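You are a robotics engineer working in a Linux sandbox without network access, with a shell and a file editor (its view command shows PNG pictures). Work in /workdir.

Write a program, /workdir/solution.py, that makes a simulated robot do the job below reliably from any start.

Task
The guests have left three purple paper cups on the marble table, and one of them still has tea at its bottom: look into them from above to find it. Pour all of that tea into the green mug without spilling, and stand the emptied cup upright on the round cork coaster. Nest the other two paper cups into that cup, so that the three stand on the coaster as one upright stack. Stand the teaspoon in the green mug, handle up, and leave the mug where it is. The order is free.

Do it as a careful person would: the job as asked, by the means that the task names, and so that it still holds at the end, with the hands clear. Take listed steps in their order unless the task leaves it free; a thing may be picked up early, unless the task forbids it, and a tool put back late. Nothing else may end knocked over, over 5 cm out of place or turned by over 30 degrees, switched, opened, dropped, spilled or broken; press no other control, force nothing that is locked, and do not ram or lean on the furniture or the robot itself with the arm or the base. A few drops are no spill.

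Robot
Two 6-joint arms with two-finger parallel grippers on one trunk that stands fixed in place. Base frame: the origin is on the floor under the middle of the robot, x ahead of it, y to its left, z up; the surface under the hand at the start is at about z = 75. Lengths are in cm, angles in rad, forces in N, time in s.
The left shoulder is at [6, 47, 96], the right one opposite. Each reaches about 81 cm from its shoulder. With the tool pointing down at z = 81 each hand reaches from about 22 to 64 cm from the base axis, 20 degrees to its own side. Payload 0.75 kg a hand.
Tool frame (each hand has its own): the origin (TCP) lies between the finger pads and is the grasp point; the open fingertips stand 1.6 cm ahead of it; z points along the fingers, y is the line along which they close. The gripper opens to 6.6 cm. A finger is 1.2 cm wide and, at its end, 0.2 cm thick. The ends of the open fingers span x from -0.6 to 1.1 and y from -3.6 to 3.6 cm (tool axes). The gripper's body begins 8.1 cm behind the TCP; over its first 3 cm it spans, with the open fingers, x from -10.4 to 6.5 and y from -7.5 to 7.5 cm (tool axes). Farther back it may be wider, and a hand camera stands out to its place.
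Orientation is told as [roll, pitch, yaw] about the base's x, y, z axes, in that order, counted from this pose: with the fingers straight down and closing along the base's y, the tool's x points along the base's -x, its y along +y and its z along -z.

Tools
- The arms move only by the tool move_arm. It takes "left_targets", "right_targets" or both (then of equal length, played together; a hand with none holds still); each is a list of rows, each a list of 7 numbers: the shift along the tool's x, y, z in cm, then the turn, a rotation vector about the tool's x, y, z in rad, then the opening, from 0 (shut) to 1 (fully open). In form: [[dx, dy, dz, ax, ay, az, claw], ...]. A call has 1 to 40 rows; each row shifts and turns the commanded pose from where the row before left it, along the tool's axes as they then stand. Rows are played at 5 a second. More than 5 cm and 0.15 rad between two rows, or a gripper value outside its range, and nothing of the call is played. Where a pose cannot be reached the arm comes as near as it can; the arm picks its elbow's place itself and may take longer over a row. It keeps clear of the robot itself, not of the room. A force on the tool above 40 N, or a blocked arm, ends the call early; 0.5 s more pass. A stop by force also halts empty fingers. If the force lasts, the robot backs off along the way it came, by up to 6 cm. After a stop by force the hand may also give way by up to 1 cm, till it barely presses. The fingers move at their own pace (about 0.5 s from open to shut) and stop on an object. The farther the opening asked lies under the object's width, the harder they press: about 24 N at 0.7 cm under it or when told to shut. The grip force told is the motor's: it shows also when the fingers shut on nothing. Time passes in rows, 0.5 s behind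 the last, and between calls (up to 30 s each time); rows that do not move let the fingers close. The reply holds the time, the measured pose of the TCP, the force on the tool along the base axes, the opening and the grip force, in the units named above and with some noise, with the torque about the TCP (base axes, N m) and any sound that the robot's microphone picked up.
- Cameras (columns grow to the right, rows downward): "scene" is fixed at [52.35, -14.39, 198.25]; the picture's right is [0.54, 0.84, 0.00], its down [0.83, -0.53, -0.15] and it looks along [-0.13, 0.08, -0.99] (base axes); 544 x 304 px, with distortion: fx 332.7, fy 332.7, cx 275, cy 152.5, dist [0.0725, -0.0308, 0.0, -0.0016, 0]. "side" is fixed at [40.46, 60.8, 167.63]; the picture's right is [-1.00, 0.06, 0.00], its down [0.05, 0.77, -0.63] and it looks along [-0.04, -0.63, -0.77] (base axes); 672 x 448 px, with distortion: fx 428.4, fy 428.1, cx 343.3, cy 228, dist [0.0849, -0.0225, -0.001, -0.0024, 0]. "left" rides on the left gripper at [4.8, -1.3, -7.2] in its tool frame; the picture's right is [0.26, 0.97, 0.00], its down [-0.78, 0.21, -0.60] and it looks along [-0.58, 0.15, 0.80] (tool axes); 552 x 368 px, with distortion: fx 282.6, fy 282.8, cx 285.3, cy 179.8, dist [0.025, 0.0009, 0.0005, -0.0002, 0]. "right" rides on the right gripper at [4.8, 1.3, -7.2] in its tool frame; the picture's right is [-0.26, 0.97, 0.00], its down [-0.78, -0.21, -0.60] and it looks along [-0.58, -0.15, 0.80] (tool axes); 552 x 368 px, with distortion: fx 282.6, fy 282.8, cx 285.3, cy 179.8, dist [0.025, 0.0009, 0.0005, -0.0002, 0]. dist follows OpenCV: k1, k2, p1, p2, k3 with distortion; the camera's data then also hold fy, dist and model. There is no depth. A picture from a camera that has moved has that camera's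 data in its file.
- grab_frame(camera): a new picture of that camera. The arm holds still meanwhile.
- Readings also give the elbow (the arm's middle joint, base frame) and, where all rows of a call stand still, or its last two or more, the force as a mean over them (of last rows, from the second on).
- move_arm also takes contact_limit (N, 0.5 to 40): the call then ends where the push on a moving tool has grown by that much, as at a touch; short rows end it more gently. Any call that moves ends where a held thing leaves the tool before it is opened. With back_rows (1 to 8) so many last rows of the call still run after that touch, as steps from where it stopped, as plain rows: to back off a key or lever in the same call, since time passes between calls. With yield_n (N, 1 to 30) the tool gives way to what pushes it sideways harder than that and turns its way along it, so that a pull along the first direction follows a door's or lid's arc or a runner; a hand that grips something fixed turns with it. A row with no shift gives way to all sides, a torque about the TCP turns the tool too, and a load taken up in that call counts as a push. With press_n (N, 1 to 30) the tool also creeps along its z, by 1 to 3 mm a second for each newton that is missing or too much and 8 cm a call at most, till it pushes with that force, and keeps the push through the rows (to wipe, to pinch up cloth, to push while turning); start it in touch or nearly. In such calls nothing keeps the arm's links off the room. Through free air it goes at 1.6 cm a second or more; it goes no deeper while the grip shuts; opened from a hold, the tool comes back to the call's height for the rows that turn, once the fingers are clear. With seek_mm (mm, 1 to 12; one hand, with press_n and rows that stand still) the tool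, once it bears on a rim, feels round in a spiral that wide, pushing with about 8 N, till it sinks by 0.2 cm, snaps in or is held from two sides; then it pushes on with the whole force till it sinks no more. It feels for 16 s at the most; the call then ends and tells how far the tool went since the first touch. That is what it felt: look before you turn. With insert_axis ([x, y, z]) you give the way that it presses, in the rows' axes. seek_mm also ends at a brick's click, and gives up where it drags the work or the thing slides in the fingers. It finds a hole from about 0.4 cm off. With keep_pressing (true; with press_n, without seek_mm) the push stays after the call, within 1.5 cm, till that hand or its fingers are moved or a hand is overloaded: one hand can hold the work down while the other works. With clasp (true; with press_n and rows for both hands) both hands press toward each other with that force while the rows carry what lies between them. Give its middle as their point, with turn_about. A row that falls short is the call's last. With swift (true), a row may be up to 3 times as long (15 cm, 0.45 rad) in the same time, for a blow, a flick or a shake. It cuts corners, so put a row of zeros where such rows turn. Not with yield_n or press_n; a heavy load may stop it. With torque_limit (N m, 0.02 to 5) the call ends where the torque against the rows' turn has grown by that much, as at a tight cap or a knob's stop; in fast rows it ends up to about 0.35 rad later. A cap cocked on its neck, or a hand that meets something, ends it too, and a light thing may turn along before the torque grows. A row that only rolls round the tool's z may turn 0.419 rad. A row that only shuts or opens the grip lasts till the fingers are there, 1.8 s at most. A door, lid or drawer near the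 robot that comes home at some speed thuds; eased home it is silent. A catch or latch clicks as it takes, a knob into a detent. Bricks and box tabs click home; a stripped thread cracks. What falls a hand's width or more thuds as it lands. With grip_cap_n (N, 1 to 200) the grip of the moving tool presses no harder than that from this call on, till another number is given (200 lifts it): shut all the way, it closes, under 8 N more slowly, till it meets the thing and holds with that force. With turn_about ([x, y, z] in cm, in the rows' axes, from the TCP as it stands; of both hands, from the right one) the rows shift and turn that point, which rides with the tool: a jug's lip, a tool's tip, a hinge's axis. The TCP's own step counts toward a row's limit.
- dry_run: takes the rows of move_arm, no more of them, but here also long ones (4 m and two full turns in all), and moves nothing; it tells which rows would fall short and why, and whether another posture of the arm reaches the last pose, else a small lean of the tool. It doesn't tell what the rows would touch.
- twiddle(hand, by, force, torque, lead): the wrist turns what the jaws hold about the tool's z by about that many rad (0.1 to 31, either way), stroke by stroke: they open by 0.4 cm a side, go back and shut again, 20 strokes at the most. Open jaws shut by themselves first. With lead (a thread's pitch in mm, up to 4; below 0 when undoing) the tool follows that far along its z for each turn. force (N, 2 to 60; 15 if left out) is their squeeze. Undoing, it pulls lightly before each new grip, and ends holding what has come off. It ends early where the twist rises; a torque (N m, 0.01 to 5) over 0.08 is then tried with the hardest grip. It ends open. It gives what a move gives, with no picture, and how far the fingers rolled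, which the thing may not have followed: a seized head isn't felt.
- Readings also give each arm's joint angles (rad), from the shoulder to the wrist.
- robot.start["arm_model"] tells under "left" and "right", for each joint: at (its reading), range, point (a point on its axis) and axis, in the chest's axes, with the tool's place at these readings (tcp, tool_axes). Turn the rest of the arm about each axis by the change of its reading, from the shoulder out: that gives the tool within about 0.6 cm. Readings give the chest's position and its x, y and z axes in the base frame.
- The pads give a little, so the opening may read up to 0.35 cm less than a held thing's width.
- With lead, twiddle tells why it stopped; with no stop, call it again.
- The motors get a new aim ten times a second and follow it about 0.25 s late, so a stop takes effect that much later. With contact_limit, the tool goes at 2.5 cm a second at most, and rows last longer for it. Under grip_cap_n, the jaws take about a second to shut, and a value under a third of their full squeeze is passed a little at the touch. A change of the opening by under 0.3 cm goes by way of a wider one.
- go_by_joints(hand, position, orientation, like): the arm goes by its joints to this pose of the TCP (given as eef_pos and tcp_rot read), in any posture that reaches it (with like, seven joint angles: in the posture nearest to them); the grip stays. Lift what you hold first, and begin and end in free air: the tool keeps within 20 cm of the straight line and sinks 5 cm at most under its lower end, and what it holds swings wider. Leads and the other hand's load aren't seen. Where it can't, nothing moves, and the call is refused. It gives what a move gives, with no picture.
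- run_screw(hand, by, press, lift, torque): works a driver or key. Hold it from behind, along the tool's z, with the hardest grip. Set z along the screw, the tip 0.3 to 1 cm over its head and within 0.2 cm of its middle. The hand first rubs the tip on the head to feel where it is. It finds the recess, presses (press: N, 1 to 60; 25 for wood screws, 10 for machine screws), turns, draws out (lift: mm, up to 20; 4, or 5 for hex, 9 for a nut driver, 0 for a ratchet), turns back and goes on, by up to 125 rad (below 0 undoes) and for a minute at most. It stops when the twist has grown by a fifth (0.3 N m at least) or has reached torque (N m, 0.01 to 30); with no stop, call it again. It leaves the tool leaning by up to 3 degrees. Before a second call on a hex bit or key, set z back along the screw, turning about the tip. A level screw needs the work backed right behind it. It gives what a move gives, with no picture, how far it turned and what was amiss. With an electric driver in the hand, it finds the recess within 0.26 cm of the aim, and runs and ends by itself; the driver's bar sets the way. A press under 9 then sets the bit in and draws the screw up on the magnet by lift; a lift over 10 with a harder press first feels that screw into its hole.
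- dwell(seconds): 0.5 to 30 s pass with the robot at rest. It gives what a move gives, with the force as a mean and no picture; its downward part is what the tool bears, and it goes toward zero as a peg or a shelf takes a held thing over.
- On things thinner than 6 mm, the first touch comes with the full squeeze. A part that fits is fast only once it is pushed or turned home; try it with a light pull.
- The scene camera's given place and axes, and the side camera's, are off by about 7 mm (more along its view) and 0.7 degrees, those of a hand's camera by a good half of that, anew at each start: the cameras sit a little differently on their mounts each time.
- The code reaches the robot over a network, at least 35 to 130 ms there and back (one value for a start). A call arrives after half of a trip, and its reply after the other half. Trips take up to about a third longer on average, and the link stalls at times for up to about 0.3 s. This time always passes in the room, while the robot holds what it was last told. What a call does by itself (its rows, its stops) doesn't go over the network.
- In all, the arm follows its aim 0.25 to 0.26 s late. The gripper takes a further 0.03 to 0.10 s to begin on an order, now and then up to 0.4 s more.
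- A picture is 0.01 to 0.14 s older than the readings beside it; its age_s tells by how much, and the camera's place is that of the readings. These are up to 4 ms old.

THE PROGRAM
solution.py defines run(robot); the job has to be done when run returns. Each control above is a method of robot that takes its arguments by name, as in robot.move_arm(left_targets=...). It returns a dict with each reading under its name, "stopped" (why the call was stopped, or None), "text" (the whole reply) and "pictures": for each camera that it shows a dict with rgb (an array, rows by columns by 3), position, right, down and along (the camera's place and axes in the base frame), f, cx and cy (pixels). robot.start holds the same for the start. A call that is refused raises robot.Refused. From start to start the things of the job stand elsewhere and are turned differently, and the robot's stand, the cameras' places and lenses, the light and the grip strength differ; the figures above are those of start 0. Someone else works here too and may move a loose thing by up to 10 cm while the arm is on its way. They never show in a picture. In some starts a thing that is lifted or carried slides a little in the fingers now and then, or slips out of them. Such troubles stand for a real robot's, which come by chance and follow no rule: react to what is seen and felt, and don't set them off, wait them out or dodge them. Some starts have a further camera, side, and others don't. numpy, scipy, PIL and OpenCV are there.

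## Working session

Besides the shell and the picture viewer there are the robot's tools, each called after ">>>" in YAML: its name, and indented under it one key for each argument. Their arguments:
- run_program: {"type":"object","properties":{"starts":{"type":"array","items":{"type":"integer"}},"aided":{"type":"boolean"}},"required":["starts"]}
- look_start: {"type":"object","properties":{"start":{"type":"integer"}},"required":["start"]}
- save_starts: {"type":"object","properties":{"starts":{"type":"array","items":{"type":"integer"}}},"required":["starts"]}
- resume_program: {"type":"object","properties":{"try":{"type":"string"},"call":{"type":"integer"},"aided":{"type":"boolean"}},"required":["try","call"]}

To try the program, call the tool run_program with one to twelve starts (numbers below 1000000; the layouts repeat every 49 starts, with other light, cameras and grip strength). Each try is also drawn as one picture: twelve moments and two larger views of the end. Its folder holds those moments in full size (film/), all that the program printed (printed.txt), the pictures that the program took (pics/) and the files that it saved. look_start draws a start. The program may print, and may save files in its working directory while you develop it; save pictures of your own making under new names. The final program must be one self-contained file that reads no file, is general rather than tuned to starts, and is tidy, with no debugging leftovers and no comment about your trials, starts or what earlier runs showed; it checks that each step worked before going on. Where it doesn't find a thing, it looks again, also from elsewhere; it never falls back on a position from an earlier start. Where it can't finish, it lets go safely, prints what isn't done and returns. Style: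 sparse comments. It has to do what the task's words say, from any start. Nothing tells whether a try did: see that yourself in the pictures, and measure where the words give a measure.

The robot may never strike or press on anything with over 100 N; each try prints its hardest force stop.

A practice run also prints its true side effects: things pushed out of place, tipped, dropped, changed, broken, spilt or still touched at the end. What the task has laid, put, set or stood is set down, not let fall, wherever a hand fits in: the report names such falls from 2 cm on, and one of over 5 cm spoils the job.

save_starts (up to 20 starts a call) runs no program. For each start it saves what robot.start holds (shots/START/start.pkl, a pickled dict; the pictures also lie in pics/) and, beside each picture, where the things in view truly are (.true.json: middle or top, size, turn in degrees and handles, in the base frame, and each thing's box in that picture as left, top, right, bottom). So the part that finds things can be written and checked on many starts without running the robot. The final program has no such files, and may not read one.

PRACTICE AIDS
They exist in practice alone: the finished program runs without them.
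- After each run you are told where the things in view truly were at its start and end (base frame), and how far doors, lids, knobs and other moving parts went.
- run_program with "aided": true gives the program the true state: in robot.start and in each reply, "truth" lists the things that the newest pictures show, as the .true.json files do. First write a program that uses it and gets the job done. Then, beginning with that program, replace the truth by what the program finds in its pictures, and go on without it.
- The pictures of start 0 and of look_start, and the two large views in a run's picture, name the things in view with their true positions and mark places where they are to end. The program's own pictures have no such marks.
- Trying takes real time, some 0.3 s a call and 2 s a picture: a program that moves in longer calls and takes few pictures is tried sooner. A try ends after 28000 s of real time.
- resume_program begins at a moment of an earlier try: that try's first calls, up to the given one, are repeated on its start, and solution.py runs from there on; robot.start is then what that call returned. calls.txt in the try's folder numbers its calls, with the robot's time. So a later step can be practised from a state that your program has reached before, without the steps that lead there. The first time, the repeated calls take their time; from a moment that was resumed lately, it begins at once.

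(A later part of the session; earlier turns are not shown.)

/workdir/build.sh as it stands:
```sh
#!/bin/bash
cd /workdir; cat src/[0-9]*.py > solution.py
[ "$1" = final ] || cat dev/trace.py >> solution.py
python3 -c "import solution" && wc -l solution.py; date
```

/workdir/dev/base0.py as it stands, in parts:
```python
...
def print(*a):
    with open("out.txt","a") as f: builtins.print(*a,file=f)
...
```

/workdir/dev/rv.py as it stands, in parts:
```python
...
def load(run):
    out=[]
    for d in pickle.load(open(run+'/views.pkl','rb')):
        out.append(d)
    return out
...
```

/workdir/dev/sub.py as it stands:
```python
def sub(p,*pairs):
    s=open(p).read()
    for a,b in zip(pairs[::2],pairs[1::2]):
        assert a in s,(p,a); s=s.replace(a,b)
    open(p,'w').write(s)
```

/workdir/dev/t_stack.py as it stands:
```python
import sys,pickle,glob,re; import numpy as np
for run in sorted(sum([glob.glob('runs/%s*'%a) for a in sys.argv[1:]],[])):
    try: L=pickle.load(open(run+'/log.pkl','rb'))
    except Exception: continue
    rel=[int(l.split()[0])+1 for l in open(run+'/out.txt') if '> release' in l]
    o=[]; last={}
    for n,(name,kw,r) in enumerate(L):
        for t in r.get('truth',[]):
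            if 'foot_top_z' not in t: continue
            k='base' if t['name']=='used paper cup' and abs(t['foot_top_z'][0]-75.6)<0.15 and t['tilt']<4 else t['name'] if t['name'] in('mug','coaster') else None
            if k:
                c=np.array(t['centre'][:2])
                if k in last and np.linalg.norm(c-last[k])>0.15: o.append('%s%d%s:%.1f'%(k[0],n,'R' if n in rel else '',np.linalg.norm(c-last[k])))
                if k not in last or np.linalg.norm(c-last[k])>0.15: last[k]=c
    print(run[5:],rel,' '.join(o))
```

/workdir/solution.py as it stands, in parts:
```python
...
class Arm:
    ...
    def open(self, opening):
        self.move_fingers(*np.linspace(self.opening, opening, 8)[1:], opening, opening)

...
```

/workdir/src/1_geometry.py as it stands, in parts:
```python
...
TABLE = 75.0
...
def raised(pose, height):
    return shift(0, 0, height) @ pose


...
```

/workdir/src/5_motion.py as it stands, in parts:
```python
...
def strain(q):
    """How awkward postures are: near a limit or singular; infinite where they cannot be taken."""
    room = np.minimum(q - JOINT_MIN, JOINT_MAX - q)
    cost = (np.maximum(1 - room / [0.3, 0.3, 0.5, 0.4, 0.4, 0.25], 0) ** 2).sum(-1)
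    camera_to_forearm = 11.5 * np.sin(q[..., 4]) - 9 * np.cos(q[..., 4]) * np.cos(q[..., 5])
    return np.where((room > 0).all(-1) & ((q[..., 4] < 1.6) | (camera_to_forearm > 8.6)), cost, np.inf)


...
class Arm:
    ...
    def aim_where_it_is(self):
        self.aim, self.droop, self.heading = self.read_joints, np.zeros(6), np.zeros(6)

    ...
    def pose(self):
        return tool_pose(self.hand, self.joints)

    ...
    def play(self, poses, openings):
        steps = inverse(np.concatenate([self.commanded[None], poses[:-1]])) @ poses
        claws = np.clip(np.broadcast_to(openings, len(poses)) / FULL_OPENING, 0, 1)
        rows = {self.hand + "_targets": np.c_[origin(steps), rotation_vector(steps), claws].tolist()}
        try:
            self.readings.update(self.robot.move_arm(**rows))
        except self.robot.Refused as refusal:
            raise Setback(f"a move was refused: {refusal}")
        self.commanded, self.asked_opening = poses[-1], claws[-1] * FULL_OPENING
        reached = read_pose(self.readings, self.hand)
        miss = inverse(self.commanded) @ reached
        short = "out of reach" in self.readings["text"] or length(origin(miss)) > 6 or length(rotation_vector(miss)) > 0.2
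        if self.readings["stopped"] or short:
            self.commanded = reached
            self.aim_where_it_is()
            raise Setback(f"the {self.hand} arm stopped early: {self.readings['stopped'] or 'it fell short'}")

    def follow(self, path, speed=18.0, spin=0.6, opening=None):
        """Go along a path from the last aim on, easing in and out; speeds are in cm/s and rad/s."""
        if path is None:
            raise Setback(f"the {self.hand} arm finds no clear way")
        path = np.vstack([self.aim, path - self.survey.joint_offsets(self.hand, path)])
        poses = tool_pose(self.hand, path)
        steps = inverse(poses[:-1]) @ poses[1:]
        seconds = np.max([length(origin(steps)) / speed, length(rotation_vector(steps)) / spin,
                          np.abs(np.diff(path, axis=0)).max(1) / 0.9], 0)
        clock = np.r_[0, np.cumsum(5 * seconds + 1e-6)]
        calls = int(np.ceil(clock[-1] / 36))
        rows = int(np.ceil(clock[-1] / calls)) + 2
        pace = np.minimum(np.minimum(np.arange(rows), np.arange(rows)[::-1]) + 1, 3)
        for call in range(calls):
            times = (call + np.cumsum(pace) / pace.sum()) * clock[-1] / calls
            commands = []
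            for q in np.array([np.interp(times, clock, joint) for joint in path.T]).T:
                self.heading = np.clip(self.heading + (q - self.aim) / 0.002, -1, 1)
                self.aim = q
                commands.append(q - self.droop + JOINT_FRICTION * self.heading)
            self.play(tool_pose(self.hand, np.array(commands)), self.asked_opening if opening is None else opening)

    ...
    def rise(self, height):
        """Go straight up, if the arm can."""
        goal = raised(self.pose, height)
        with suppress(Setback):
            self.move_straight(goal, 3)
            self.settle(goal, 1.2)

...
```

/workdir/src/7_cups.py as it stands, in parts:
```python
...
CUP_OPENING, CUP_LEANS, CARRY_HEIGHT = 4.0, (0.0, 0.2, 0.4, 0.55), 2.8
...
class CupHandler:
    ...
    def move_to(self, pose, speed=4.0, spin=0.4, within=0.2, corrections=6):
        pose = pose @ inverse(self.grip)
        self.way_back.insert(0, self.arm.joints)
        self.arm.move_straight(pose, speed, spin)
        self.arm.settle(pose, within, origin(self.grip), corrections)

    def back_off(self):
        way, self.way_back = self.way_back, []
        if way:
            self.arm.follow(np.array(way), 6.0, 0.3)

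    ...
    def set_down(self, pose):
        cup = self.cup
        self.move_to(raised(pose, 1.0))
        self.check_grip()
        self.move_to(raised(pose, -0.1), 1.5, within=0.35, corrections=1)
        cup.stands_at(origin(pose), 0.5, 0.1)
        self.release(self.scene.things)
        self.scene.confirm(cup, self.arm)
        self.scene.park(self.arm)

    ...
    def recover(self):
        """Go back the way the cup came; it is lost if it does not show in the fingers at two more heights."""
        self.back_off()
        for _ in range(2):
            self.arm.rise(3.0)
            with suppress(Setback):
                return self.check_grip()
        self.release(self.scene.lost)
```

```bash
cd /workdir && python3 - <<'E'
import sys; sys.path.insert(0,'dev')
from sub import sub
sub('src/5_motion.py','''    """How awkward postures are: near a limit or singular; infinite where they cannot be taken."""
''','''    """How awkward postures are: near a limit, singular or stretched; infinite where they cannot be taken."""
''','''    camera_to_forearm =''','''    cost = cost + 4 * np.maximum(1.1 - q[..., 2], 0) ** 2
    camera_to_forearm =''',
'''            self.commanded = reached
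            self.aim_where_it_is()
''','''            self.commanded, self.aim, self.droop = reached, self.read_joints, self.droop / 2
''',
'''                          np.abs(np.diff(path, axis=0)).max(1) / 0.9], 0)''','''                          np.abs(np.diff(path, axis=0)).max(1) / np.clip(path[1:, 2] - 0.5, 0.2, 0.9)], 0)''')
sub('src/7_cups.py','''        """Go back the way the cup came; it is lost if it does not show in the fingers at two more heights."""
        self.back_off()
        for _ in range(2):
            self.arm.rise(3.0)
''','''        """Go back the way the cup came; it is lost if it does not show in the fingers at any of three heights."""
        self.back_off()
        for height in (max(TABLE + self.cup.stacked + CARRY_HEIGHT - self.pose[Z, 3], 0.5), 2.5, 2.5):
            self.arm.rise(height)
''','self.move_to(raised(pose, 1.0))','self.move_to(raised(pose, 1.0), within=0.3)')
E
./build.sh final; (for n in 0 1 2 3 4 5 6 7 8 9; do python3 dev/fake.py $n; done > v/f1.txt 2>&1 &) ; for n in 10 11 12 13 14 15 16 17 18 19; do python3 dev/fake.py $n; done > v/f2.txt 2>&1; sleep 8; cat v/f1.txt v/f2.txt | cut -c1-150
```

```text
1740 solution.py
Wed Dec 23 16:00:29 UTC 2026
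0 All done. mu:r0 co:l0 cu:l0 cu:l4 sp:r4 sim 321 calls 102 cpu 6 [39.8 -1.3] [ 40. -20.]
1 All done. mu:l2 cu:l0 cu:l0 sp:r4 sim 306 calls 91 cpu 6 [38.3 18.8] [43. -1.]
2 All done. mu:l0 cu:l0 cu:l0 sp:r4 sim 305 calls 94 cpu 6 [31.3 15.8] [35.  3.]
3 All done. mu:l0 cu:l0 cu:l0 sp:r6 sim 306 calls 93 cpu 6 [32.7 16.2] [37.  1.]
4 All done. mu:l0 cu:l0 cu:l0 sp:r4 sim 309 calls 92 cpu 5 [37.  17.7] [36. -2.]
5 All done. mu:l0 cu:l0 cu:l2 sp:r4 sim 321 calls 94 cpu 5 [36.1  7.9] [ 25. -10.]
6 All done. mu:r5 co:l0 cu:l0 cu:l0 sp:r6 sim 316 calls 102 cpu 5 [39.9  9.8] [43. -9.]
7 All done. mu:r0 co:l0 cu:l0 cu:l0 sp:r1 sim 320 calls 103 cpu 6 [40.9 -5. ] [ 31. -25.]
8 All done. mu:l2 cu:l0 cu:l4 sp:r4 sim 295 calls 90 cpu 6 [42.3 22.5] [49. -2.]
9 All done. mu:- cu:l4 mu:r2 co:l2 cu:l0 cu:l4 sp:r1 sim 351 calls 113 cpu 8 [46.4 11.2] [ 46. -15.]
10 All done. mu:r4 co:l0 cu:l4 cu:l0 sp:r4 sim 312 calls 102 cpu 5 [44.8  2.2] [ 37. -19.]
11 All done. mu:l2 cu:l0 cu:l0 sp:r1 sim 291 calls 91 cpu 6 [29.9 14. ] [46. -2.]
12 All done. mu:l0 cu:l0 cu:l0 sp:r1 sim 317 calls 93 cpu 6 [42.  22.8] [49.  7.]
13 All done. mu:r5 co:l0 cu:l4 cu:l0 sp:r4 sim 308 calls 102 cpu 5 [43.4  7.5] [47. -9.]
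14 All done. mu:r0 co:l0 cu:l0 cu:l0 sp:r6 sim 365 calls 108 cpu 6 [31.   4.4] [ 25. -15.]
15 All done. mu:l0 cu:l0 cu:l0 sp:r3 sim 287 calls 92 cpu 5 [40.4 13.9] [ 31. -11.]
16 All done. mu:l0 cu:l0 cu:l4 sp:r1 sim 316 calls 92 cpu 5 [40.3 20.1] [43.  8.]
17 All done. mu:l2 cu:l0 cu:l0 sp:r6 sim 305 calls 92 cpu 6 [37.9 20.6] [38. -6.]
18 All done. mu:r5 co:l0 cu:l0 cu:l0 sp:r1 sim 330 calls 102 cpu 6 [32.6 12.2] [ 38. -14.]
19 All done. mu:r5 co:l0 cu:l0 cu:l0 sp:r3 sp:r4 sim 365 calls 120 cpu 7 [50.2  3.1] [ 43. -20.]
```

```bash
cd /workdir && sed -n 50,157p src/1_geometry.py; cat src/3_spoon.py src/4_survey.py
```

```text
    return pose


def vector(*parts):
    return np.stack(np.broadcast_arrays(*parts), -1).astype(float)


def at(point):
    pose = np.zeros(np.shape(point)[:-1] + (4, 4)) + np.eye(4)
    pose[..., :3, 3] = point
    return pose


def shift(x, y, z):
    return at(vector(x, y, z))


def nudge(step):
    """Poses from shifts and rotation vectors."""
    pose = at(step[..., :3])
    turns = Rotation.from_rotvec(np.array(step[..., 3:]).reshape(-1, 3))
    pose[..., :3, :3] = turns.as_matrix().reshape(step.shape[:-1] + (3, 3))
    return pose


def rotation_vector(pose):
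    turns = Rotation.from_matrix(np.array(pose[..., :3, :3]).reshape(-1, 3, 3))
    return turns.as_rotvec().reshape(pose.shape[:-2] + (3,))


def heading_of(pose):
    """The part of a pose's turn that is about the upright."""
    return np.arctan2(pose[Y, X] - pose[X, Y], pose[X, X] + pose[Y, Y])


def raised(pose, height):
    return shift(0, 0, height) @ pose


def origin(pose):
    return pose[..., :3, 3]


def apply(pose, points):
    return points @ np.swapaxes(pose[..., :3, :3], -1, -2) + pose[..., None, :3, 3]


def inverse(pose):
    return np.linalg.inv(pose)


def length(v):
    return np.linalg.norm(v, axis=-1)


def unit(v):
    return v / (length(v)[..., None] + 1e-9)


def around(count):
    return np.arange(count) * 2 * np.pi / count


def circle(radius, z, count=16):
    return vector(radius * np.cos(around(count)), radius * np.sin(around(count)), z)


def grid(*axes):
    return np.stack(np.meshgrid(*axes, indexing="ij"), -1).reshape(-1, len(axes)).astype(float)


def span(reach, step):
    count = int(reach / step)
    return np.arange(-count, count + 1) * step


def apart(pose, other, points):
    """How far a thing's points lie apart, at most, in two poses."""
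    return length(apply(pose, points) - apply(other, points)).max()


def glide(start, goal, steps=12):
    share = np.linspace(0, 1, steps + 1)[:, None]
    poses = start @ nudge(share * np.r_[0, 0, 0, rotation_vector(inverse(start) @ goal)])
    poses[:, :3, 3] = origin(start) + share * (origin(goal) - origin(start))
    return poses


def midway(pose, other):
    return glide(pose, other, 2)[1]


def cheapest(costs, most=None):
    """Indices of the finite costs, lowest first."""
    return np.argsort(costs)[:np.isfinite(costs).sum()][:most]


def cup_radius(z):
    return CUP_FOOT + CUP_TAPER * z


def cup_grip(hand, lean, depth):
    """The cup's pose in the tool's axes when its wall is pinched; it hangs where the hand's camera sees it."""
    slant = np.maximum(0.157 - 0.04 * depth, CUP_TAPER)  # the rolled rim props a shallow pinch off the wall
    wall = shift(0.15 * depth - cup_radius(CUP_HEIGHT), 0, CUP_HEIGHT - depth) @ turn(Y, -slant)
    return inverse(wall @ turn(Z, SIDE[hand] * np.pi / 2) @ turn(Y, np.pi - lean) @ shift(-PAD_MIDDLE, 0, 0))


# ---------------------------------------------------------------- seeing the spoon

Spoon = namedtuple("Spoon", "pose score")
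Outline = namedtuple("Outline", "points normals heights")
Levels = namedtuple("Levels", "darkest lightest glint light")
SPOON_BOWL_AT, SPOON_END = 4.75, 7.0


def bowl_outline():
    """One side of the lying spoon's bowl, as complex numbers; x runs from the handle to the bowl."""
    rim = np.exp(1j * np.linspace(0.3, 2.6, 12))
    normals = rim.real / 2.25 + 1j * rim.imag / 1.42
    return Outline(SPOON_BOWL_AT + 2.25 * rim.real + 1.42j * rim.imag, normals / np.abs(normals), np.full(12, 1.05))


def handle_outline(along):
    return Outline(along + 1j * np.interp(along, [-6, 2], [0.4, 0.18]), 1j, np.interp(along, [-5, 2], [0.25, 1.2]))


BOWL, HANDLE, PAST_HANDLE = bowl_outline(), handle_outline(np.linspace(-6.8, 1.8, 12)), handle_outline(np.linspace(-9, -7.6, 4))
HANDLE_END = Outline(-6.9 + 1j * np.linspace(0, 0.2, 3), -1, np.full(3, 0.25))
SPOON_POINTS = np.vstack([vector(part.points.real, side * part.points.imag, part.heights)[::3]
                          for part in (BOWL, HANDLE) for side in (1, -1)])


def disc(size):
    return cv2.getStructuringElement(cv2.MORPH_ELLIPSE, (size, size))


def lattice(reach_x, reach_y, step):
    return (span(reach_x, step)[:, None] + 1j * span(reach_y, step)).reshape(-1, 1)


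def mean_of_seen(values, least):
    return np.nansum(values, -1) / np.maximum(np.isfinite(values).sum(-1), least)


class SpoonFinder:
    """Looks on the table for a dark, glinting bowl and a handle that stand out from calm marble on both sides."""

    CELL, HEIGHT = 0.1, TABLE + 1.0

    def __init__(self, view, near=None, reach=25.0):
        low, high = WORK_AREA if near is None else (near[:2] - reach, near[:2] + reach)
        self.low, self.eye = complex(*low), view.eye
        ys, xs = (np.arange(low[i], high[i], self.CELL) for i in (Y, X))
        cells = vector(xs[None], ys[:, None], self.HEIGHT)
        self.places = xs[None] + 1j * ys[:, None]
        self.shown = np.pad((view.shows(cells) & (unit(view.eye - cells)[..., Z] > 0.25))[1:-1, 1:-1], 1)
        light = np.log(sample(view.channel("light", 0.5), view.project(cells)) + 15)
        self.darkest = cv2.erode(light, disc(5))
        self.glints = cv2.dilate(cv2.morphologyEx(light, cv2.MORPH_TOPHAT, disc(15)), disc(9))
        self.layers = np.where(self.shown, [self.darkest, cv2.dilate(light, disc(5)), self.glints, light], np.nan)

    def levels(self, part, outwards, places, headings):
        """The levels along an outline, each shaped (pose, side, point)."""
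        eye = complex(*self.eye[:2])
        parallax = (self.eye[Z] - self.HEIGHT) / (self.eye[Z] - TABLE - part.heights)
        points = part.points + outwards * part.normals
        points = places[:, None, None] + headings[:, None, None] * np.array([points, points.conj()])
        spots = (eye + (points - eye) * parallax - self.low) / self.CELL
        rows, columns = (np.clip(np.rint(index).astype(int), 0, count - 1)
                         for index, count in zip((spots.imag, spots.real), self.shown.shape))
        return Levels(*self.layers[:, rows, columns])

    def prominence(self, part, *poses):
        """How far the levels inside an outline stand out from the range beside it, from 0 to 1."""
        inside, beside = (self.levels(part, outwards, *poses) for outwards in (-0.25, 0.65))
        low, high = beside.darkest.min(1, keepdims=True), beside.lightest.max(1, keepdims=True)
        contrast = np.maximum(low - inside.darkest, 0) + np.maximum(inside.lightest - high, 0)
        return contrast / (contrast + high - low + 0.08)

    def handle_scores(self, *poses):
        handle, past = (self.prominence(part, *poses).max(1) for part in (HANDLE, PAST_HANDLE))
        stretches = mean_of_seen(handle.reshape(-1, 3, 4), 2)
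        return np.sqrt(stretches).mean(1) ** 2 * (1 - 0.6 * mean_of_seen(past, 2))

    def spoon_scores(self, *poses):
        core, beside = (self.levels(BOWL, outwards, *poses) for outwards in (-0.8, 0.65))
        dark, glint = (np.nan_to_num(np.clip(level / 0.25, 0, 1)).mean((1, 2))
                       for level in (beside.darkest - core.darkest, core.glint))
        outline = mean_of_seen(self.prominence(BOWL, *poses).min(1), 12)
        return np.sqrt(outline * dark * glint * self.handle_scores(*poses))

    def edge_scores(self, *poses):
        """How much more the light changes across the outline than just outside it."""
        light = [np.concatenate([self.levels(part, outwards, *poses).light for part in (BOWL, HANDLE, HANDLE_END)], -1)
                 for outwards in (-0.13, 0.13, 0.39)]
        across, outside = np.minimum(np.abs(np.diff(light, axis=0)), 0.4)
        return np.nansum(across - outside, (1, 2))

    @staticmethod
    def best(scores_of, pose, offsets, turns):
        """The best spoon among a pose's offsets and turns, which are complex numbers in its own axes."""
        heading = complex(*pose[:2, X])
        places, headings = np.broadcast_arrays(complex(*pose[:2, 3]) + heading * offsets, heading * turns)
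        scores = scores_of(places.ravel(), headings.ravel())
        place, heading = places.flat[np.argmax(scores)], headings.flat[np.argmax(scores)]
        return Spoon(shift(place.real, place.imag, TABLE) @ turn(Z, np.angle(heading)), scores.max())

    def likely_bowls(self, count):
        dark = cv2.morphologyEx(self.darkest, cv2.MORPH_BLACKHAT, np.ones((45, 45), np.uint8))
        blob = np.prod([cv2.GaussianBlur(self.shown * np.minimum(level, 0.5), (0, 0), 8) for level in (dark, self.glints)], 0)
        peaks = blob == cv2.dilate(blob, disc(9))
        return self.places[peaks][np.argsort(-blob[peaks])[:count]]

    def spoons(self):
        """Likely spoons, best first."""
        found, turns = [], np.exp(1j * around(120))
        for bowl in self.likely_bowls(30):
            pose = shift(bowl.real, bowl.imag, TABLE)
            pose = self.best(self.spoon_scores, pose, lattice(0.8, 0.8, 0.4) - turns * SPOON_BOWL_AT, turns).pose
            found.append(self.best(self.spoon_scores, pose, lattice(0.5, 0.5, 0.1), np.exp(1j * span(0.06, 0.015))))
        return sorted(found, key=lambda spoon: -spoon.score)

    def fitted(self, pose, lengthwise):
        return self.best(self.edge_scores, pose, lattice(lengthwise, 1.0, 0.1), np.exp(1j * span(0.1, 0.015)))


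# ---------------------------------------------------------------- calibration

Sighting = namedtuple("Sighting", "joints mark seen whitening")


class Survey:
    """Joint offsets, camera mounts and ring positions that together explain all sightings best."""

    def __init__(self, start):
        self.values, self.expected, self.doubt = np.zeros(0), np.zeros(0), np.zeros(0)
        self.covariance = np.zeros((0, 0))
        self.mounts, self.mount_error, self.joint_error, self.sightings = {}, {}, {}, {}
        for hand in SIDE:
            self.joint_error[hand] = self.add_unknowns(
                np.zeros(10), np.radians([1.6, 0.8, 0.9, 3.0, 2.2, 1.8, 0.4, 0.4, 0.5, 0.5]))
        for camera, picture in start["pictures"].items():
            self.mounts[camera] = camera_pose(picture)
            doubt = [0.6, 0.6, 1.0] + [0.01] * 3
            if camera in SIDE:
                self.mounts[camera] = inverse(read_pose(start, camera)) @ self.mounts[camera]
                doubt = [0.27] * 3 + [0.005] * 3
            self.mount_error[camera] = self.add_unknowns(np.zeros(6), doubt)
            self.sightings[camera] = []

    def add_unknowns(self, expected, doubt):
        old = len(self.values)
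        self.values, self.expected = np.r_[self.values, expected], np.r_[self.expected, expected]
        self.doubt = np.r_[self.doubt, doubt]
        covariance = np.diag(self.doubt ** 2)
        covariance[:old, :old] = self.covariance
        self.covariance = covariance
        return np.arange(old, len(self.values))

    def add_mark(self, point, doubt, height_doubt):
        return self.add_unknowns(point, [doubt, doubt, height_doubt])

    def joint_offsets(self, hand, q, values=None):
        """True joint angles less the read ones: a zero error and a sag under gravity."""
        error = (self.values if values is None else values)[..., self.joint_error[hand]]
        fore = q[..., 1] + q[..., 2]
        levers = vector(0, np.sin(q[..., 1]), np.sin(fore + q[..., 4] * np.cos(q[..., 3])) / 2,
                        np.sin(fore) * np.sin(q[..., 3]) * np.sin(q[..., 4]),
                        np.sin(fore) * np.cos(q[..., 3]) * np.cos(q[..., 4]) + np.cos(fore) * np.sin(q[..., 4]), 0)
        return error[..., :6] + levers * error[..., [6, 6, 7, 8, 9, 9]]

    def joints_of(self, view):
        if view.camera not in SIDE:
            return np.zeros(6)
        return joints_for(view.camera, view.told_pose @ inverse(self.mounts[view.camera]))

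    def camera_at(self, camera, q, values):
        pose = self.mounts[camera] @ nudge(values[..., self.mount_error[camera]])
        return tool_pose(camera, q + self.joint_offsets(camera, q, values)) @ pose if camera in SIDE else pose

    def correct(self, view):
        view.pose = self.camera_at(view.camera, self.joints_of(view), self.values)

    def predict(self, camera, q, marks):
        """Ring centres and the upright direction in the camera's axes, with their derivatives."""
        used = np.unique(np.r_[self.mount_error[camera], self.joint_error.get(camera, marks[0]), marks.ravel()])
        values = (self.values + 1e-5 * np.vstack([0 * self.values, np.eye(len(self.values))[used]]))
        poses = self.camera_at(camera, q, values[:, None])
        centres = np.einsum("...i,...ij->...j", values[:, marks] - origin(poses), poses[..., :3, :3])
        seen = np.concatenate(np.broadcast_arrays(centres, poses[..., Z, :3]), -1)
        jacobian = np.zeros(seen.shape[1:] + self.values.shape)
        jacobian[..., used] = np.moveaxis(seen[1:] - seen[0], 0, -1) / 1e-5
        return seen[0], jacobian

    def forecast(self, view, mark):
        seen, jacobian = self.predict(view.camera, self.joints_of(view)[None], mark[None])
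        return seen[0, :3], jacobian[0, :3] @ self.covariance @ jacobian[0, :3].T

    @staticmethod
    def measurement(view, kind, fit):
        ring = inverse(view.pose) @ fit.pose @ shift(0, 0, RINGS[kind].height)
        centre, distance = origin(ring), length(origin(ring))
        spread = np.zeros((6, 6))
        spread[:3, :3], spread[3:, 3], spread[3:, 4] = ring[:3, :3], -ring[:3, Y], ring[:3, X]
        across = 0.06 + 0.001 * distance if view.camera in SIDE else 0.1
        covariance = spread @ fit.covariance @ spread.T
        covariance += np.diag([across ** 2] * 3 + [0.02 ** 2 if view.camera in SIDE else 1] * 3)
        covariance[:3, :3] += np.outer(centre, centre) * (0.003 + 2.5e-4 * distance) ** 2
        return np.r_[centre, ring[:3, Z]], covariance

    def surprise(self, view, kind, fit, mark):
        """How many standard deviations a fit lies from its mark."""
        (expected, doubt), (seen, noise) = self.forecast(view, mark), self.measurement(view, kind, fit)
        miss = seen[:3] - expected
        return np.sqrt(miss @ np.linalg.solve(doubt + noise[:3, :3], miss))

    def add_sighting(self, view, kind, fit, mark):
        seen, covariance = self.measurement(view, kind, fit)
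        whitening = np.linalg.inv(np.linalg.cholesky(covariance))
        self.sightings[view.camera].append(Sighting(self.joints_of(view), mark, seen, whitening))
        self.adjust(trusted=view.camera)
        self.adjust()
        self.correct(view)

    def adjust(self, trusted=None):
        """One robust Gauss-Newton step; the newest sighting of the trusted camera gets full weight."""
        information = np.diag(self.doubt ** -2.0)
        pull = information @ (self.expected - self.values)
        for camera, sightings in self.sightings.items():
            if not sightings:
                continue
            q, marks, seen, whitening = map(np.array, zip(*sightings))
            predicted, jacobian = self.predict(camera, q, marks)
            miss = (whitening @ (seen - predicted)[..., None])[..., 0]
            weight = 1 / np.sqrt(1 + (miss ** 2).sum(1) / 16)
            if camera == trusted:
                weight[-1] = 1
            rows = (weight[:, None, None] * whitening @ jacobian).reshape(-1, len(self.values))
            information += rows.T @ rows
            pull += rows.T @ (weight[:, None] * miss).ravel()
        self.covariance = np.linalg.inv(information)
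        self.values = self.values + self.covariance @ pull


def read_pose(reply, hand):
    roll, pitch, yaw = reply[hand + "_tcp_rot"]
    return at(np.array(reply[hand + "_eef_pos"])) @ turn(Z, yaw) @ turn(Y, pitch) @ turn(X, roll) @ turn(Y, np.pi)
```

```bash
cd /workdir && python3 - <<'E'
import pickle,glob,numpy as np,re,ast
print({tuple(np.round(pickle.load(open(f,'rb'))['chest position'],0)) for f in glob.glob('shots/*/start.pkl')})
s=open('solution.py').read(); t=ast.parse(s)
names=set()
for n in ast.walk(t):
    if isinstance(n,(ast.FunctionDef,ast.ClassDef)): names.add(n.name)
    if isinstance(n,ast.Name) and isinstance(n.ctx,ast.Store): names.add(n.id)
    if isinstance(n,ast.Attribute) and isinstance(n.ctx,ast.Store): names.add(n.attr)
    if isinstance(n,ast.alias): names.add(n.asname or n.name)
print([n for n in names if len(re.findall(r'\b%s\b'%n,s))<2]); print(max(map(len,s.split('\n'))))
E
./build.sh
```

```text
{(np.float64(0.0), np.float64(0.0), np.float64(96.0))}
['run']
128
1846 solution.py
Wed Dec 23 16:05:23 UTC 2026
```

>>> run_program:
  starts: [62,111,113,115,107,104,98,99,100,101,102,109]
  aided: true

```text
start 62: the program ran to its end; ended at 381 s after 219 calls; force stops 0; side effects: none; picture: runs/016_start62/film.png
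truly, at the start (base frame, cm): used paper cup middle [43.4, 7.5, 82.7], turned 30.0 degrees; mug middle [48.8, -7.9, 79.7], turned 35.0 degrees; coaster top [45.4, 21.6, 75.6], turned -2.0 degrees; used paper cup middle [63.9, 18.2, 82.7], turned -7.0 degrees; used paper cup middle [48.4, 41.9, 82.7], turned 126.0 degrees; cup far top [63.9, 18.2, 75.9], turned -7.0 degrees; teaspoon middle [44.9, -46.1, 75.7], turned -79.0 degrees; mug green top [47.3, -8.9, 75.7], turned 35.0 degrees; coaster middle [45.4, 21.6, 75.3], turned -2.0 degrees
truly, at the end (base frame, cm): used paper cup middle [44.4, 22.4, 83.3], turned 42.0 degrees; mug middle [48.8, -7.9, 79.7], turned 35.0 degrees; coaster top [45.4, 21.6, 75.6], turned -2.0 degrees; used paper cup middle [44.4, 22.4, 84.7], turned -11.0 degrees; cup near top [44.4, 22.4, 76.5], turned 42.0 degrees; used paper cup middle [44.4, 22.4, 86.1], turned 97.0 degrees; cup far top [44.4, 22.4, 77.9], turned -11.0 degrees; teaspoon middle [46.7, -6.4, 82.3], turned -71.0 degrees; mug green top [47.3, -8.9, 75.7], turned 35.0 degrees
All done.

start 111: the program ran to its end; ended at 389 s after 222 calls; force stops 0; side effects: none; picture: runs/016_start111/film.png
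truly, at the start (base frame, cm): used paper cup middle [43.4, 7.5, 82.7], turned 30.0 degrees; mug middle [48.8, -7.9, 79.7], turned 35.0 degrees; coaster top [45.4, 21.6, 75.6], turned -2.0 degrees; used paper cup middle [63.9, 18.2, 82.7], turned -7.0 degrees; used paper cup middle [48.4, 41.9, 82.7], turned 126.0 degrees; cup far top [63.9, 18.2, 75.9], turned -7.0 degrees; teaspoon middle [44.9, -46.1, 75.7], turned -79.0 degrees; mug green top [47.3, -8.9, 75.7], turned 35.0 degrees; coaster middle [45.4, 21.6, 75.3], turned -2.0 degrees
truly, at the end (base frame, cm): used paper cup middle [45.4, 21.8, 83.3], turned 44.0 degrees; mug middle [48.8, -7.9, 79.7], turned 35.0 degrees; coaster top [45.4, 21.6, 75.6], turned -2.0 degrees; used paper cup middle [45.4, 21.8, 84.7], turned -10.0 degrees; cup near top [45.4, 21.8, 76.5], turned 44.0 degrees; used paper cup middle [45.4, 21.8, 86.2], turned 83.0 degrees; cup far top [45.4, 21.8, 77.8], turned -10.0 degrees; teaspoon middle [46.5, -6.5, 82.3], turned -70.0 degrees; mug green top [47.3, -8.9, 75.7], turned 35.0 degrees
All done.

start 113: the program ran to its end; ended at 354 s after 197 calls; force stops 0; side effects: none; picture: runs/016_start113/film.png
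truly, at the start (base frame, cm): used paper cup middle [40.4, 13.9, 82.7], turned -146.0 degrees; mug middle [31.8, -9.5, 79.7], turned 58.0 degrees; coaster top [40.8, 38.4, 75.6], turned -86.0 degrees; used paper cup middle [61.8, 28.6, 82.7], turned -22.0 degrees; used paper cup middle [42.7, 54.0, 82.7], turned -122.0 degrees; cup far top [61.8, 28.6, 75.9], turned -22.0 degrees; teaspoon middle [39.6, -31.6, 75.7], turned -69.0 degrees; mug green top [30.9, -11.0, 75.7], turned 58.0 degrees; coaster middle [40.8, 38.4, 75.3], turned -86.0 degrees
truly, at the end (base frame, cm): used paper cup middle [40.8, 38.5, 83.3], turned -118.0 degrees; mug middle [31.8, -9.5, 79.7], turned 58.0 degrees; coaster top [40.8, 38.4, 75.6], turned -86.0 degrees; used paper cup middle [40.8, 38.5, 84.7], turned -153.0 degrees; cup near top [40.8, 38.5, 76.5], turned -118.0 degrees; used paper cup middle [40.8, 38.5, 86.4], turned -21.0 degrees; cup right top [40.8, 38.5, 77.8], turned -153.0 degrees; teaspoon middle [29.9, -9.3, 82.0], turned -62.0 degrees; mug green top [30.9, -11.0, 75.7], turned 58.0 degrees; coaster middle [40.8, 38.4, 75.3], turned -86.0 degrees
All done.

start 115: the program ran to its end; ended at 402 s after 211 calls; force stops 0; side effects: none; picture: runs/016_start115/film.png
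truly, at the start (base frame, cm): used paper cup middle [37.9, 20.6, 82.7], turned 35.0 degrees; mug middle [39.2, -5.0, 79.7], turned 27.0 degrees; coaster top [33.7, 37.2, 75.6], turned 158.0 degrees; used paper cup middle [60.2, 34.2, 82.7], turned 22.0 degrees; used paper cup middle [45.2, 56.2, 82.7], turned -179.0 degrees; cup far top [60.2, 34.2, 75.9], turned 22.0 degrees; teaspoon middle [41.4, -40.4, 75.7], turned 176.0 degrees; mug green top [37.6, -5.8, 75.7], turned 27.0 degrees; coaster middle [33.7, 37.2, 75.3], turned 158.0 degrees
truly, at the end (base frame, cm): used paper cup middle [34.2, 38.1, 83.3], turned 103.0 degrees; mug middle [39.2, -5.0, 79.7], turned 27.0 degrees; coaster top [33.7, 37.2, 75.6], turned 158.0 degrees; used paper cup middle [34.2, 38.1, 84.7], turned 157.0 degrees; cup near top [34.2, 38.1, 76.5], turned 103.0 degrees; used paper cup middle [34.2, 38.1, 86.0], turned 31.0 degrees; cup right top [34.2, 38.1, 77.8], turned 157.0 degrees; teaspoon middle [36.1, -4.0, 82.2], turned -47.0 degrees; mug green top [37.6, -5.8, 75.7], turned 27.0 degrees; coaster middle [33.7, 37.2, 75.3], turned 158.0 degrees
All done.

start 107: the program ran to its end; ended at 432 s after 239 calls; force stops 0; side effects: none; picture: runs/016_start107/film.png
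truly, at the start (base frame, cm): used paper cup middle [46.4, 11.2, 82.7], turned 134.0 degrees; mug middle [47.8, -15.7, 79.7], turned -33.0 degrees; coaster top [41.5, 26.9, 75.6], turned 53.0 degrees; used paper cup middle [66.4, 23.6, 82.7], turned -57.0 degrees; used paper cup middle [51.0, 48.1, 82.7], turned 167.0 degrees; cup far top [66.4, 23.6, 75.9], turned -57.0 degrees; teaspoon middle [40.8, -33.5, 75.7], turned -85.0 degrees; mug green top [46.3, -14.7, 75.7], turned -33.0 degrees; coaster middle [41.5, 26.9, 75.3], turned 53.0 degrees
truly, at the end (base frame, cm): used paper cup middle [41.1, 26.9, 83.3], turned 162.0 degrees; mug middle [47.8, -15.7, 79.7], turned -33.0 degrees; coaster top [41.5, 26.9, 75.6], turned 53.0 degrees; used paper cup middle [41.1, 26.9, 85.1], turned 138.0 degrees; cup near top [41.1, 26.9, 76.5], turned 162.0 degrees; used paper cup middle [41.1, 26.9, 86.4], turned -59.0 degrees; cup right top [41.1, 26.9, 78.2], turned 138.0 degrees; teaspoon middle [45.8, -12.5, 82.1], turned -73.0 degrees; mug green top [46.3, -14.7, 75.7], turned -33.0 degrees
All done.

start 104: the program ran to its end; ended at 494 s after 261 calls; force stops 0; side effects: none; picture: runs/016_start104/film.png
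truly, at the start (base frame, cm): used paper cup middle [39.9, 9.8, 82.7], turned -39.0 degrees; mug middle [44.1, -11.1, 79.7], turned -64.0 degrees; coaster top [33.3, 36.2, 75.6], turned -77.0 degrees; used paper cup middle [63.3, 29.0, 82.7], turned 94.0 degrees; used paper cup middle [45.5, 45.8, 82.7], turned -179.0 degrees; cup far top [63.3, 29.0, 75.9], turned 94.0 degrees; teaspoon middle [41.2, -39.9, 75.7], turned 179.0 degrees; mug green top [43.3, -9.5, 75.7], turned -64.0 degrees; coaster middle [33.3, 36.2, 75.3], turned -77.0 degrees
truly, at the end (base frame, cm): used paper cup middle [32.9, 35.3, 83.3], turned 39.0 degrees; mug middle [44.1, -11.1, 79.7], turned -64.0 degrees; coaster top [33.4, 36.2, 75.6], turned -77.0 degrees; used paper cup middle [32.9, 35.3, 84.6], turned 165.0 degrees; cup near top [32.9, 35.3, 76.5], turned 39.0 degrees; used paper cup middle [32.9, 35.3, 86.4], turned 64.0 degrees; cup right top [32.9, 35.3, 77.8], turned 165.0 degrees; teaspoon middle [42.3, -7.4, 82.2], turned -70.0 degrees; mug green top [43.3, -9.5, 75.7], turned -64.0 degrees; coaster middle [33.4, 36.2, 75.3], turned -77.0 degrees
Setback: the teaspoon is not found
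All done.

start 98: the program ran to its end; ended at 380 s after 224 calls; force stops 0; side effects: none; picture: runs/016_start98/film.png
truly, at the start (base frame, cm): used paper cup middle [39.8, -1.3, 82.7], turned -71.0 degrees; mug middle [40.4, -18.5, 79.7], turned 87.0 degrees; coaster top [33.0, 15.1, 75.6], turned -134.0 degrees; used paper cup middle [55.4, 8.2, 82.7], turned 87.0 degrees; used paper cup middle [46.4, 30.4, 82.7], turned 56.0 degrees; cup far top [55.4, 8.2, 75.9], turned 87.0 degrees; teaspoon middle [45.4, -54.3, 75.7], turned 117.0 degrees; mug green top [40.3, -20.3, 75.7], turned 87.0 degrees; coaster middle [33.0, 15.1, 75.3], turned -134.0 degrees
truly, at the end (base frame, cm): used paper cup middle [33.0, 15.1, 83.3], turned -46.0 degrees; mug middle [40.4, -18.5, 79.7], turned 87.0 degrees; coaster top [33.0, 15.1, 75.6], turned -134.0 degrees; used paper cup middle [33.0, 15.1, 84.7], turned 26.0 degrees; cup near top [33.0, 15.1, 76.5], turned -46.0 degrees; used paper cup middle [33.0, 15.1, 86.4], turned 85.0 degrees; cup right top [33.0, 15.1, 77.8], turned 26.0 degrees; teaspoon middle [42.5, -21.8, 82.4], turned 152.0 degrees; mug green top [40.3, -20.3, 75.7], turned 87.0 degrees
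All done.

start 99: the program ran to its end; ended at 367 s after 191 calls; force stops 0; side effects: none; picture: runs/016_start99/film.png
truly, at the start (base frame, cm): used paper cup middle [38.3, 18.8, 82.7], turned -175.0 degrees; mug middle [43.9, -2.6, 79.7], turned -53.0 degrees; coaster top [33.2, 43.0, 75.6], turned 83.0 degrees; used paper cup middle [61.3, 26.9, 82.7], turned 66.0 degrees; used paper cup middle [46.4, 35.6, 82.7], turned 70.0 degrees; cup far top [61.3, 26.9, 75.9], turned 66.0 degrees; teaspoon middle [39.9, -43.9, 75.7], turned 145.0 degrees; mug green top [42.8, -1.2, 75.7], turned -53.0 degrees; coaster middle [33.2, 43.0, 75.3], turned 83.0 degrees
truly, at the end (base frame, cm): used paper cup middle [33.0, 42.8, 83.3], turned -83.0 degrees; mug middle [43.9, -2.6, 79.7], turned -53.0 degrees; coaster top [33.2, 43.0, 75.6], turned 83.0 degrees; used paper cup middle [33.0, 42.8, 85.2], turned 88.0 degrees; cup near top [33.0, 42.8, 76.5], turned -83.0 degrees; used paper cup middle [33.0, 42.8, 86.7], turned 109.0 degrees; cup right top [33.0, 42.8, 78.3], turned 88.0 degrees; teaspoon middle [45.4, -1.2, 82.3], turned -173.0 degrees; mug green top [42.8, -1.2, 75.7], turned -53.0 degrees; coaster middle [33.2, 43.0, 75.3], turned 83.0 degrees
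All done.

start 100: the program ran to its end; ended at 370 s after 195 calls; force stops 0; side effects: none; picture: runs/016_start100/film.png
truly, at the start (base frame, cm): used paper cup middle [31.3, 15.8, 82.7], turned -20.0 degrees; mug middle [36.0, 1.5, 79.7], turned -47.0 degrees; coaster top [34.1, 30.7, 75.6], turned 99.0 degrees; used paper cup middle [55.1, 31.1, 82.7], turned -1.0 degrees; used paper cup middle [42.2, 45.7, 82.7], turned 126.0 degrees; cup far top [55.1, 31.1, 75.9], turned -1.0 degrees; teaspoon middle [29.8, -45.3, 75.7], turned -100.0 degrees; mug green top [34.8, 2.8, 75.7], turned -47.0 degrees; coaster middle [34.1, 30.7, 75.3], turned 99.0 degrees
truly, at the end (base frame, cm): used paper cup middle [34.3, 31.0, 83.3], turned 12.0 degrees; mug middle [36.0, 1.5, 79.7], turned -47.0 degrees; coaster top [34.1, 30.7, 75.6], turned 99.0 degrees; used paper cup middle [34.3, 31.0, 85.2], turned 112.0 degrees; cup near top [34.3, 31.0, 76.5], turned 12.0 degrees; used paper cup middle [34.3, 31.0, 86.5], turned -14.0 degrees; cup right top [34.3, 31.0, 78.3], turned 112.0 degrees; teaspoon middle [34.1, 5.3, 82.3], turned -67.0 degrees; mug green top [34.8, 2.8, 75.7], turned -47.0 degrees; coaster middle [34.1, 30.7, 75.3], turned 99.0 degrees
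All done.

start 101: the program ran to its end; ended at 365 s after 191 calls; force stops 0; side effects: none; picture: runs/016_start101/film.png
truly, at the start (base frame, cm): used paper cup middle [32.7, 16.2, 82.7], turned -97.0 degrees; mug middle [35.6, 1.6, 79.7], turned 169.0 degrees; coaster top [44.6, 36.7, 75.6], turned -110.0 degrees; used paper cup middle [59.7, 28.1, 82.7], turned 101.0 degrees; used paper cup middle [40.4, 50.9, 82.7], turned 69.0 degrees; cup far top [59.7, 28.1, 75.9], turned 101.0 degrees; teaspoon middle [39.4, -40.9, 75.7], turned -45.0 degrees; mug green top [37.4, 1.3, 75.7], turned 169.0 degrees
truly, at the end (base frame, cm): used paper cup middle [44.4, 36.5, 83.3], turned -66.0 degrees; mug middle [35.6, 1.6, 79.7], turned 169.0 degrees; coaster top [44.6, 36.7, 75.6], turned -110.0 degrees; used paper cup middle [44.4, 36.5, 84.7], turned 41.0 degrees; cup near top [44.4, 36.5, 76.5], turned -66.0 degrees; used paper cup middle [44.4, 36.5, 86.5], turned 102.0 degrees; cup right top [44.4, 36.5, 77.8], turned 41.0 degrees; teaspoon middle [37.4, 3.8, 82.3], turned -86.0 degrees; mug green top [37.4, 1.3, 75.7], turned 169.0 degrees; coaster middle [44.6, 36.7, 75.3], turned -110.0 degrees
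All done.

start 102: the program ran to its end; ended at 387 s after 193 calls; force stops 0; side effects: none; picture: runs/016_start102/film.png
truly, at the start (base frame, cm): used paper cup middle [37.0, 17.7, 82.7], turned 59.0 degrees; mug middle [36.6, -3.2, 79.7], turned -58.0 degrees; coaster top [32.2, 33.4, 75.6], turned -30.0 degrees; used paper cup middle [58.3, 25.0, 82.7], turned 144.0 degrees; used paper cup middle [38.7, 48.6, 82.7], turned -48.0 degrees; cup far top [58.3, 25.0, 75.9], turned 144.0 degrees; teaspoon middle [40.3, -32.6, 75.7], turned 121.0 degrees; mug green top [35.6, -1.7, 75.7], turned -58.0 degrees; coaster middle [32.2, 33.4, 75.3], turned -30.0 degrees
truly, at the end (base frame, cm): used paper cup middle [32.3, 33.2, 83.3], turned 76.0 degrees; mug middle [36.6, -3.2, 79.7], turned -58.0 degrees; coaster top [32.2, 33.4, 75.6], turned -30.0 degrees; used paper cup middle [32.3, 33.2, 84.9], turned -65.0 degrees; cup near top [32.3, 33.2, 76.5], turned 76.0 degrees; used paper cup middle [32.3, 33.2, 86.8], turned 161.0 degrees; cup right top [32.3, 33.2, 78.1], turned -65.0 degrees; teaspoon middle [37.6, -1.2, 82.0], turned -163.0 degrees; mug green top [35.6, -1.7, 75.7], turned -58.0 degrees; coaster middle [32.2, 33.4, 75.3], turned -30.0 degrees
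All done.

start 109: the program ran to its end; ended at 358 s after 193 calls; force stops 0; side effects: none; picture: runs/016_start109/film.png
truly, at the start (base frame, cm): used paper cup middle [29.9, 14.0, 82.7], turned 148.0 degrees; mug middle [45.2, -3.4, 79.7], turned -128.0 degrees; coaster top [34.8, 31.7, 75.6], turned 104.0 degrees; used paper cup middle [51.8, 26.8, 82.7], turned 46.0 degrees; used paper cup middle [43.6, 46.6, 82.7], turned 118.0 degrees; cup far top [51.8, 26.8, 75.9], turned 46.0 degrees; teaspoon middle [28.0, -39.1, 75.7], turned -71.0 degrees; mug green top [46.3, -2.0, 75.7], turned -128.0 degrees; coaster middle [34.8, 31.7, 75.3], turned 104.0 degrees
truly, at the end (base frame, cm): used paper cup middle [35.0, 31.6, 83.3], turned -165.0 degrees; mug middle [45.2, -3.4, 79.7], turned -128.0 degrees; coaster top [34.9, 31.7, 75.6], turned 104.0 degrees; used paper cup middle [35.0, 31.6, 84.7], turned 105.0 degrees; cup near top [35.0, 31.6, 76.5], turned -165.0 degrees; used paper cup middle [35.0, 31.6, 86.0], turned 51.0 degrees; cup right top [35.0, 31.6, 77.8], turned 105.0 degrees; teaspoon middle [46.4, 0.1, 82.0], turned -91.0 degrees; mug green top [46.3, -2.0, 75.7], turned -128.0 degrees; coaster middle [34.9, 31.7, 75.3], turned 104.0 degrees
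All done.
```

```bash
cd /workdir; grep "spoons\|handle\|SETBACK\|cameras" runs/016_start104/out.txt | cut -c1-175 | sed "s/, 0, \[75.0.*//"; python3 dev/t_stack.py 016
```

```text
  0     0  cameras ['scene', 'right', 'left']
184   323      spoons z197 [('[41.1 -40.5]', 179, 0.6), ('[47.0 -60.7]', -56, 0.3)] ('true', '[41.2 -39.9 75.7]', 179.0
186   330       spoons z103 [('[40.9 -40.5]', 179, 0.66), ('[40.4 -40.3]', -1, 0.23)] ('true', '[41.2 -39.9 75.7]', 179.0
186   330       handle ('[40.9 -40.5]', 179) -> ('[40.7 -40.2]', 178) 11.68 ('true', '[41.2 -39.9 75.7]', 179.0
188   334       spoons z103 [('[41.0 -40.3]', 179, 0.61), ('[40.2 -40.3]', 3, 0.3)] ('true', '[41.2 -39.9 75.7]', 179.0
188   334       handle ('[41.0 -40.3]', 179) -> ('[40.7 -40.3]', 179) 10.75 ('true', '[41.2 -39.9 75.7]', 179.0
193   341     handle ('[40.7 -40.2]', 179) -> ('[40.9 -40.2]', -180) 8.91 ('true', '[41.2 -39.9 75.7]', 179.0
195   342     handle ('[40.9 -40.2]', -180) -> ('[41.1 -40.2]', -180) 7.68 ('true', '[41.2 -39.9 75.7]', 179.0
226   394      spoons z197 [('[47.0 -60.6]', -56, 0.29), ('[61.3 -27.6]', 176, 0.19)] ('true', '[42.3 -7.4 82.2]', -70.0, 71, [75.3, 89.1])
228   399       spoons z107 [('[44.7 -66.0]', 157, 0.22), ('[41.9 -62.7]', 12, 0.19)] ('true', '[42.3 -7.4 82.2]', -70.0, 71, [75.3, 89.1])
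230   404       spoons z98 [('[60.1 -32.1]', 0, 0.28), ('[61.4 -26.9]', -176, 0.25)] ('true', '[42.3 -7.4 82.2]', -70.0, 71, [75.3, 89.1])
232   409       spoons z98 [('[38.7 -53.0]', 157, 0.21), ('[40.4 -50.8]', 0, 0.16)] ('true', '[42.3 -7.4 82.2]', -70.0, 71, [75.3, 89.1])
234   413       spoons z106 [('[57.1 -31.7]', 92, 0.11), ('[20.5 -27.5]', -1, 0.1)] ('true', '[42.3 -7.4 82.2]', -70.0, 71, [75.3, 89.1])
237   424       spoons z97 [('[26.6 -9.9]', 96, 0.15), ('[26.8 8.8]', -91, 0.13)] ('true', '[42.3 -7.4 82.2]', -70.0, 71, [75.3, 89.1])
239   430       spoons z98 [('[26.8 9.7]', 96, 0.14), ('[26.7 10.0]', -99, 0.09)] ('true', '[42.3 -7.4 82.2]', -70.0, 71, [75.3, 89.1])
241   437       spoons z103 [('[23.6 43.1]', -172, 0.14), ('[27.4 44.1]', -170, 0.11)] ('true', '[42.3 -7.4 82.2]', -70.0, 71, [75.3, 89.1])
244   444       spoons z106 [('[38.1 -51.0]', -8, 0.23), ('[61.0 -48.5]', 177, 0.21)] ('true', '[42.3 -7.4 82.2]', -70.0, 71, [75.3, 89.1])
246   448       spoons z98 [('[69.0 -31.8]', 4, 0.4), ('[62.7 -31.8]', 2, 0.33)] ('true', '[42.3 -7.4 82.2]', -70.0, 71, [75.3, 89.1])
246   448       handle ('[69.0 -31.8]', 4) -> ('[69.9 -31.7]', 0) 7.33 ('true', '[42.3 -7.4 82.2]', -70.0, 71, [75.3, 89.1])
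248   456       spoons z98 [('[62.2 -32.0]', 174, 0.19), ('[64.1 -29.5]', 155, 0.17)] ('true', '[42.3 -7.4 82.2]', -70.0, 71, [75.3, 89.1])
251   468       spoons z97 [('[54.5 -21.0]', -64, 0.06), ('[35.9 4.5]', -75, 0.06)] ('true', '[42.3 -7.4 82.2]', -70.0, 71, [75.3, 89.1])
253   472       spoons z106 [('[56.2 40.9]', 92, 0.08), ('[61.8 2.7]', 135, 0.07)] ('true', '[42.3 -7.4 82.2]', -70.0, 71, [75.3, 89.1])
255   476       spoons z106 [('[61.3 45.6]', 4, 0.24), ('[57.3 45.2]', 8, 0.22)] ('true', '[42.3 -7.4 82.2]', -70.0, 71, [75.3, 89.1])
255   476      SETBACK find the teaspoon is not found
016_start100 [82, 122, 149, 186] b121:0.3
016_start101 [85, 119, 145, 182] b116:0.3 b119R:0.2
016_start102 [86, 120, 147, 185] b118:0.4 b119:0.5
016_start104 [86, 117, 150, 177, 220] b117R:0.2 b148:0.4 b149:0.3 b176:0.4
016_start107 [53, 102, 127, 161, 191, 232] b126:27.2 b161R:0.2
016_start109 [83, 119, 147, 186] b117:0.3 b118:0.3 b146:0.2
016_start111 [82, 105, 140, 173, 214] b104:15.0 b138:0.3 b139:0.3
016_start113 [87, 123, 149, 186] 
016_start115 [83, 124, 155, 204] b83R:0.5 b121:0.3 b123:0.3 b150:0.2 b155R:0.6
016_start62 [89, 111, 152, 176, 212] b85:0.4 b110:14.3 b151:0.2 b175:0.3 b176R:0.7
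016_start98 [77, 103, 141, 172, 216] b141R:0.2 b172R:0.2
016_start99 [81, 115, 147, 184] 
```

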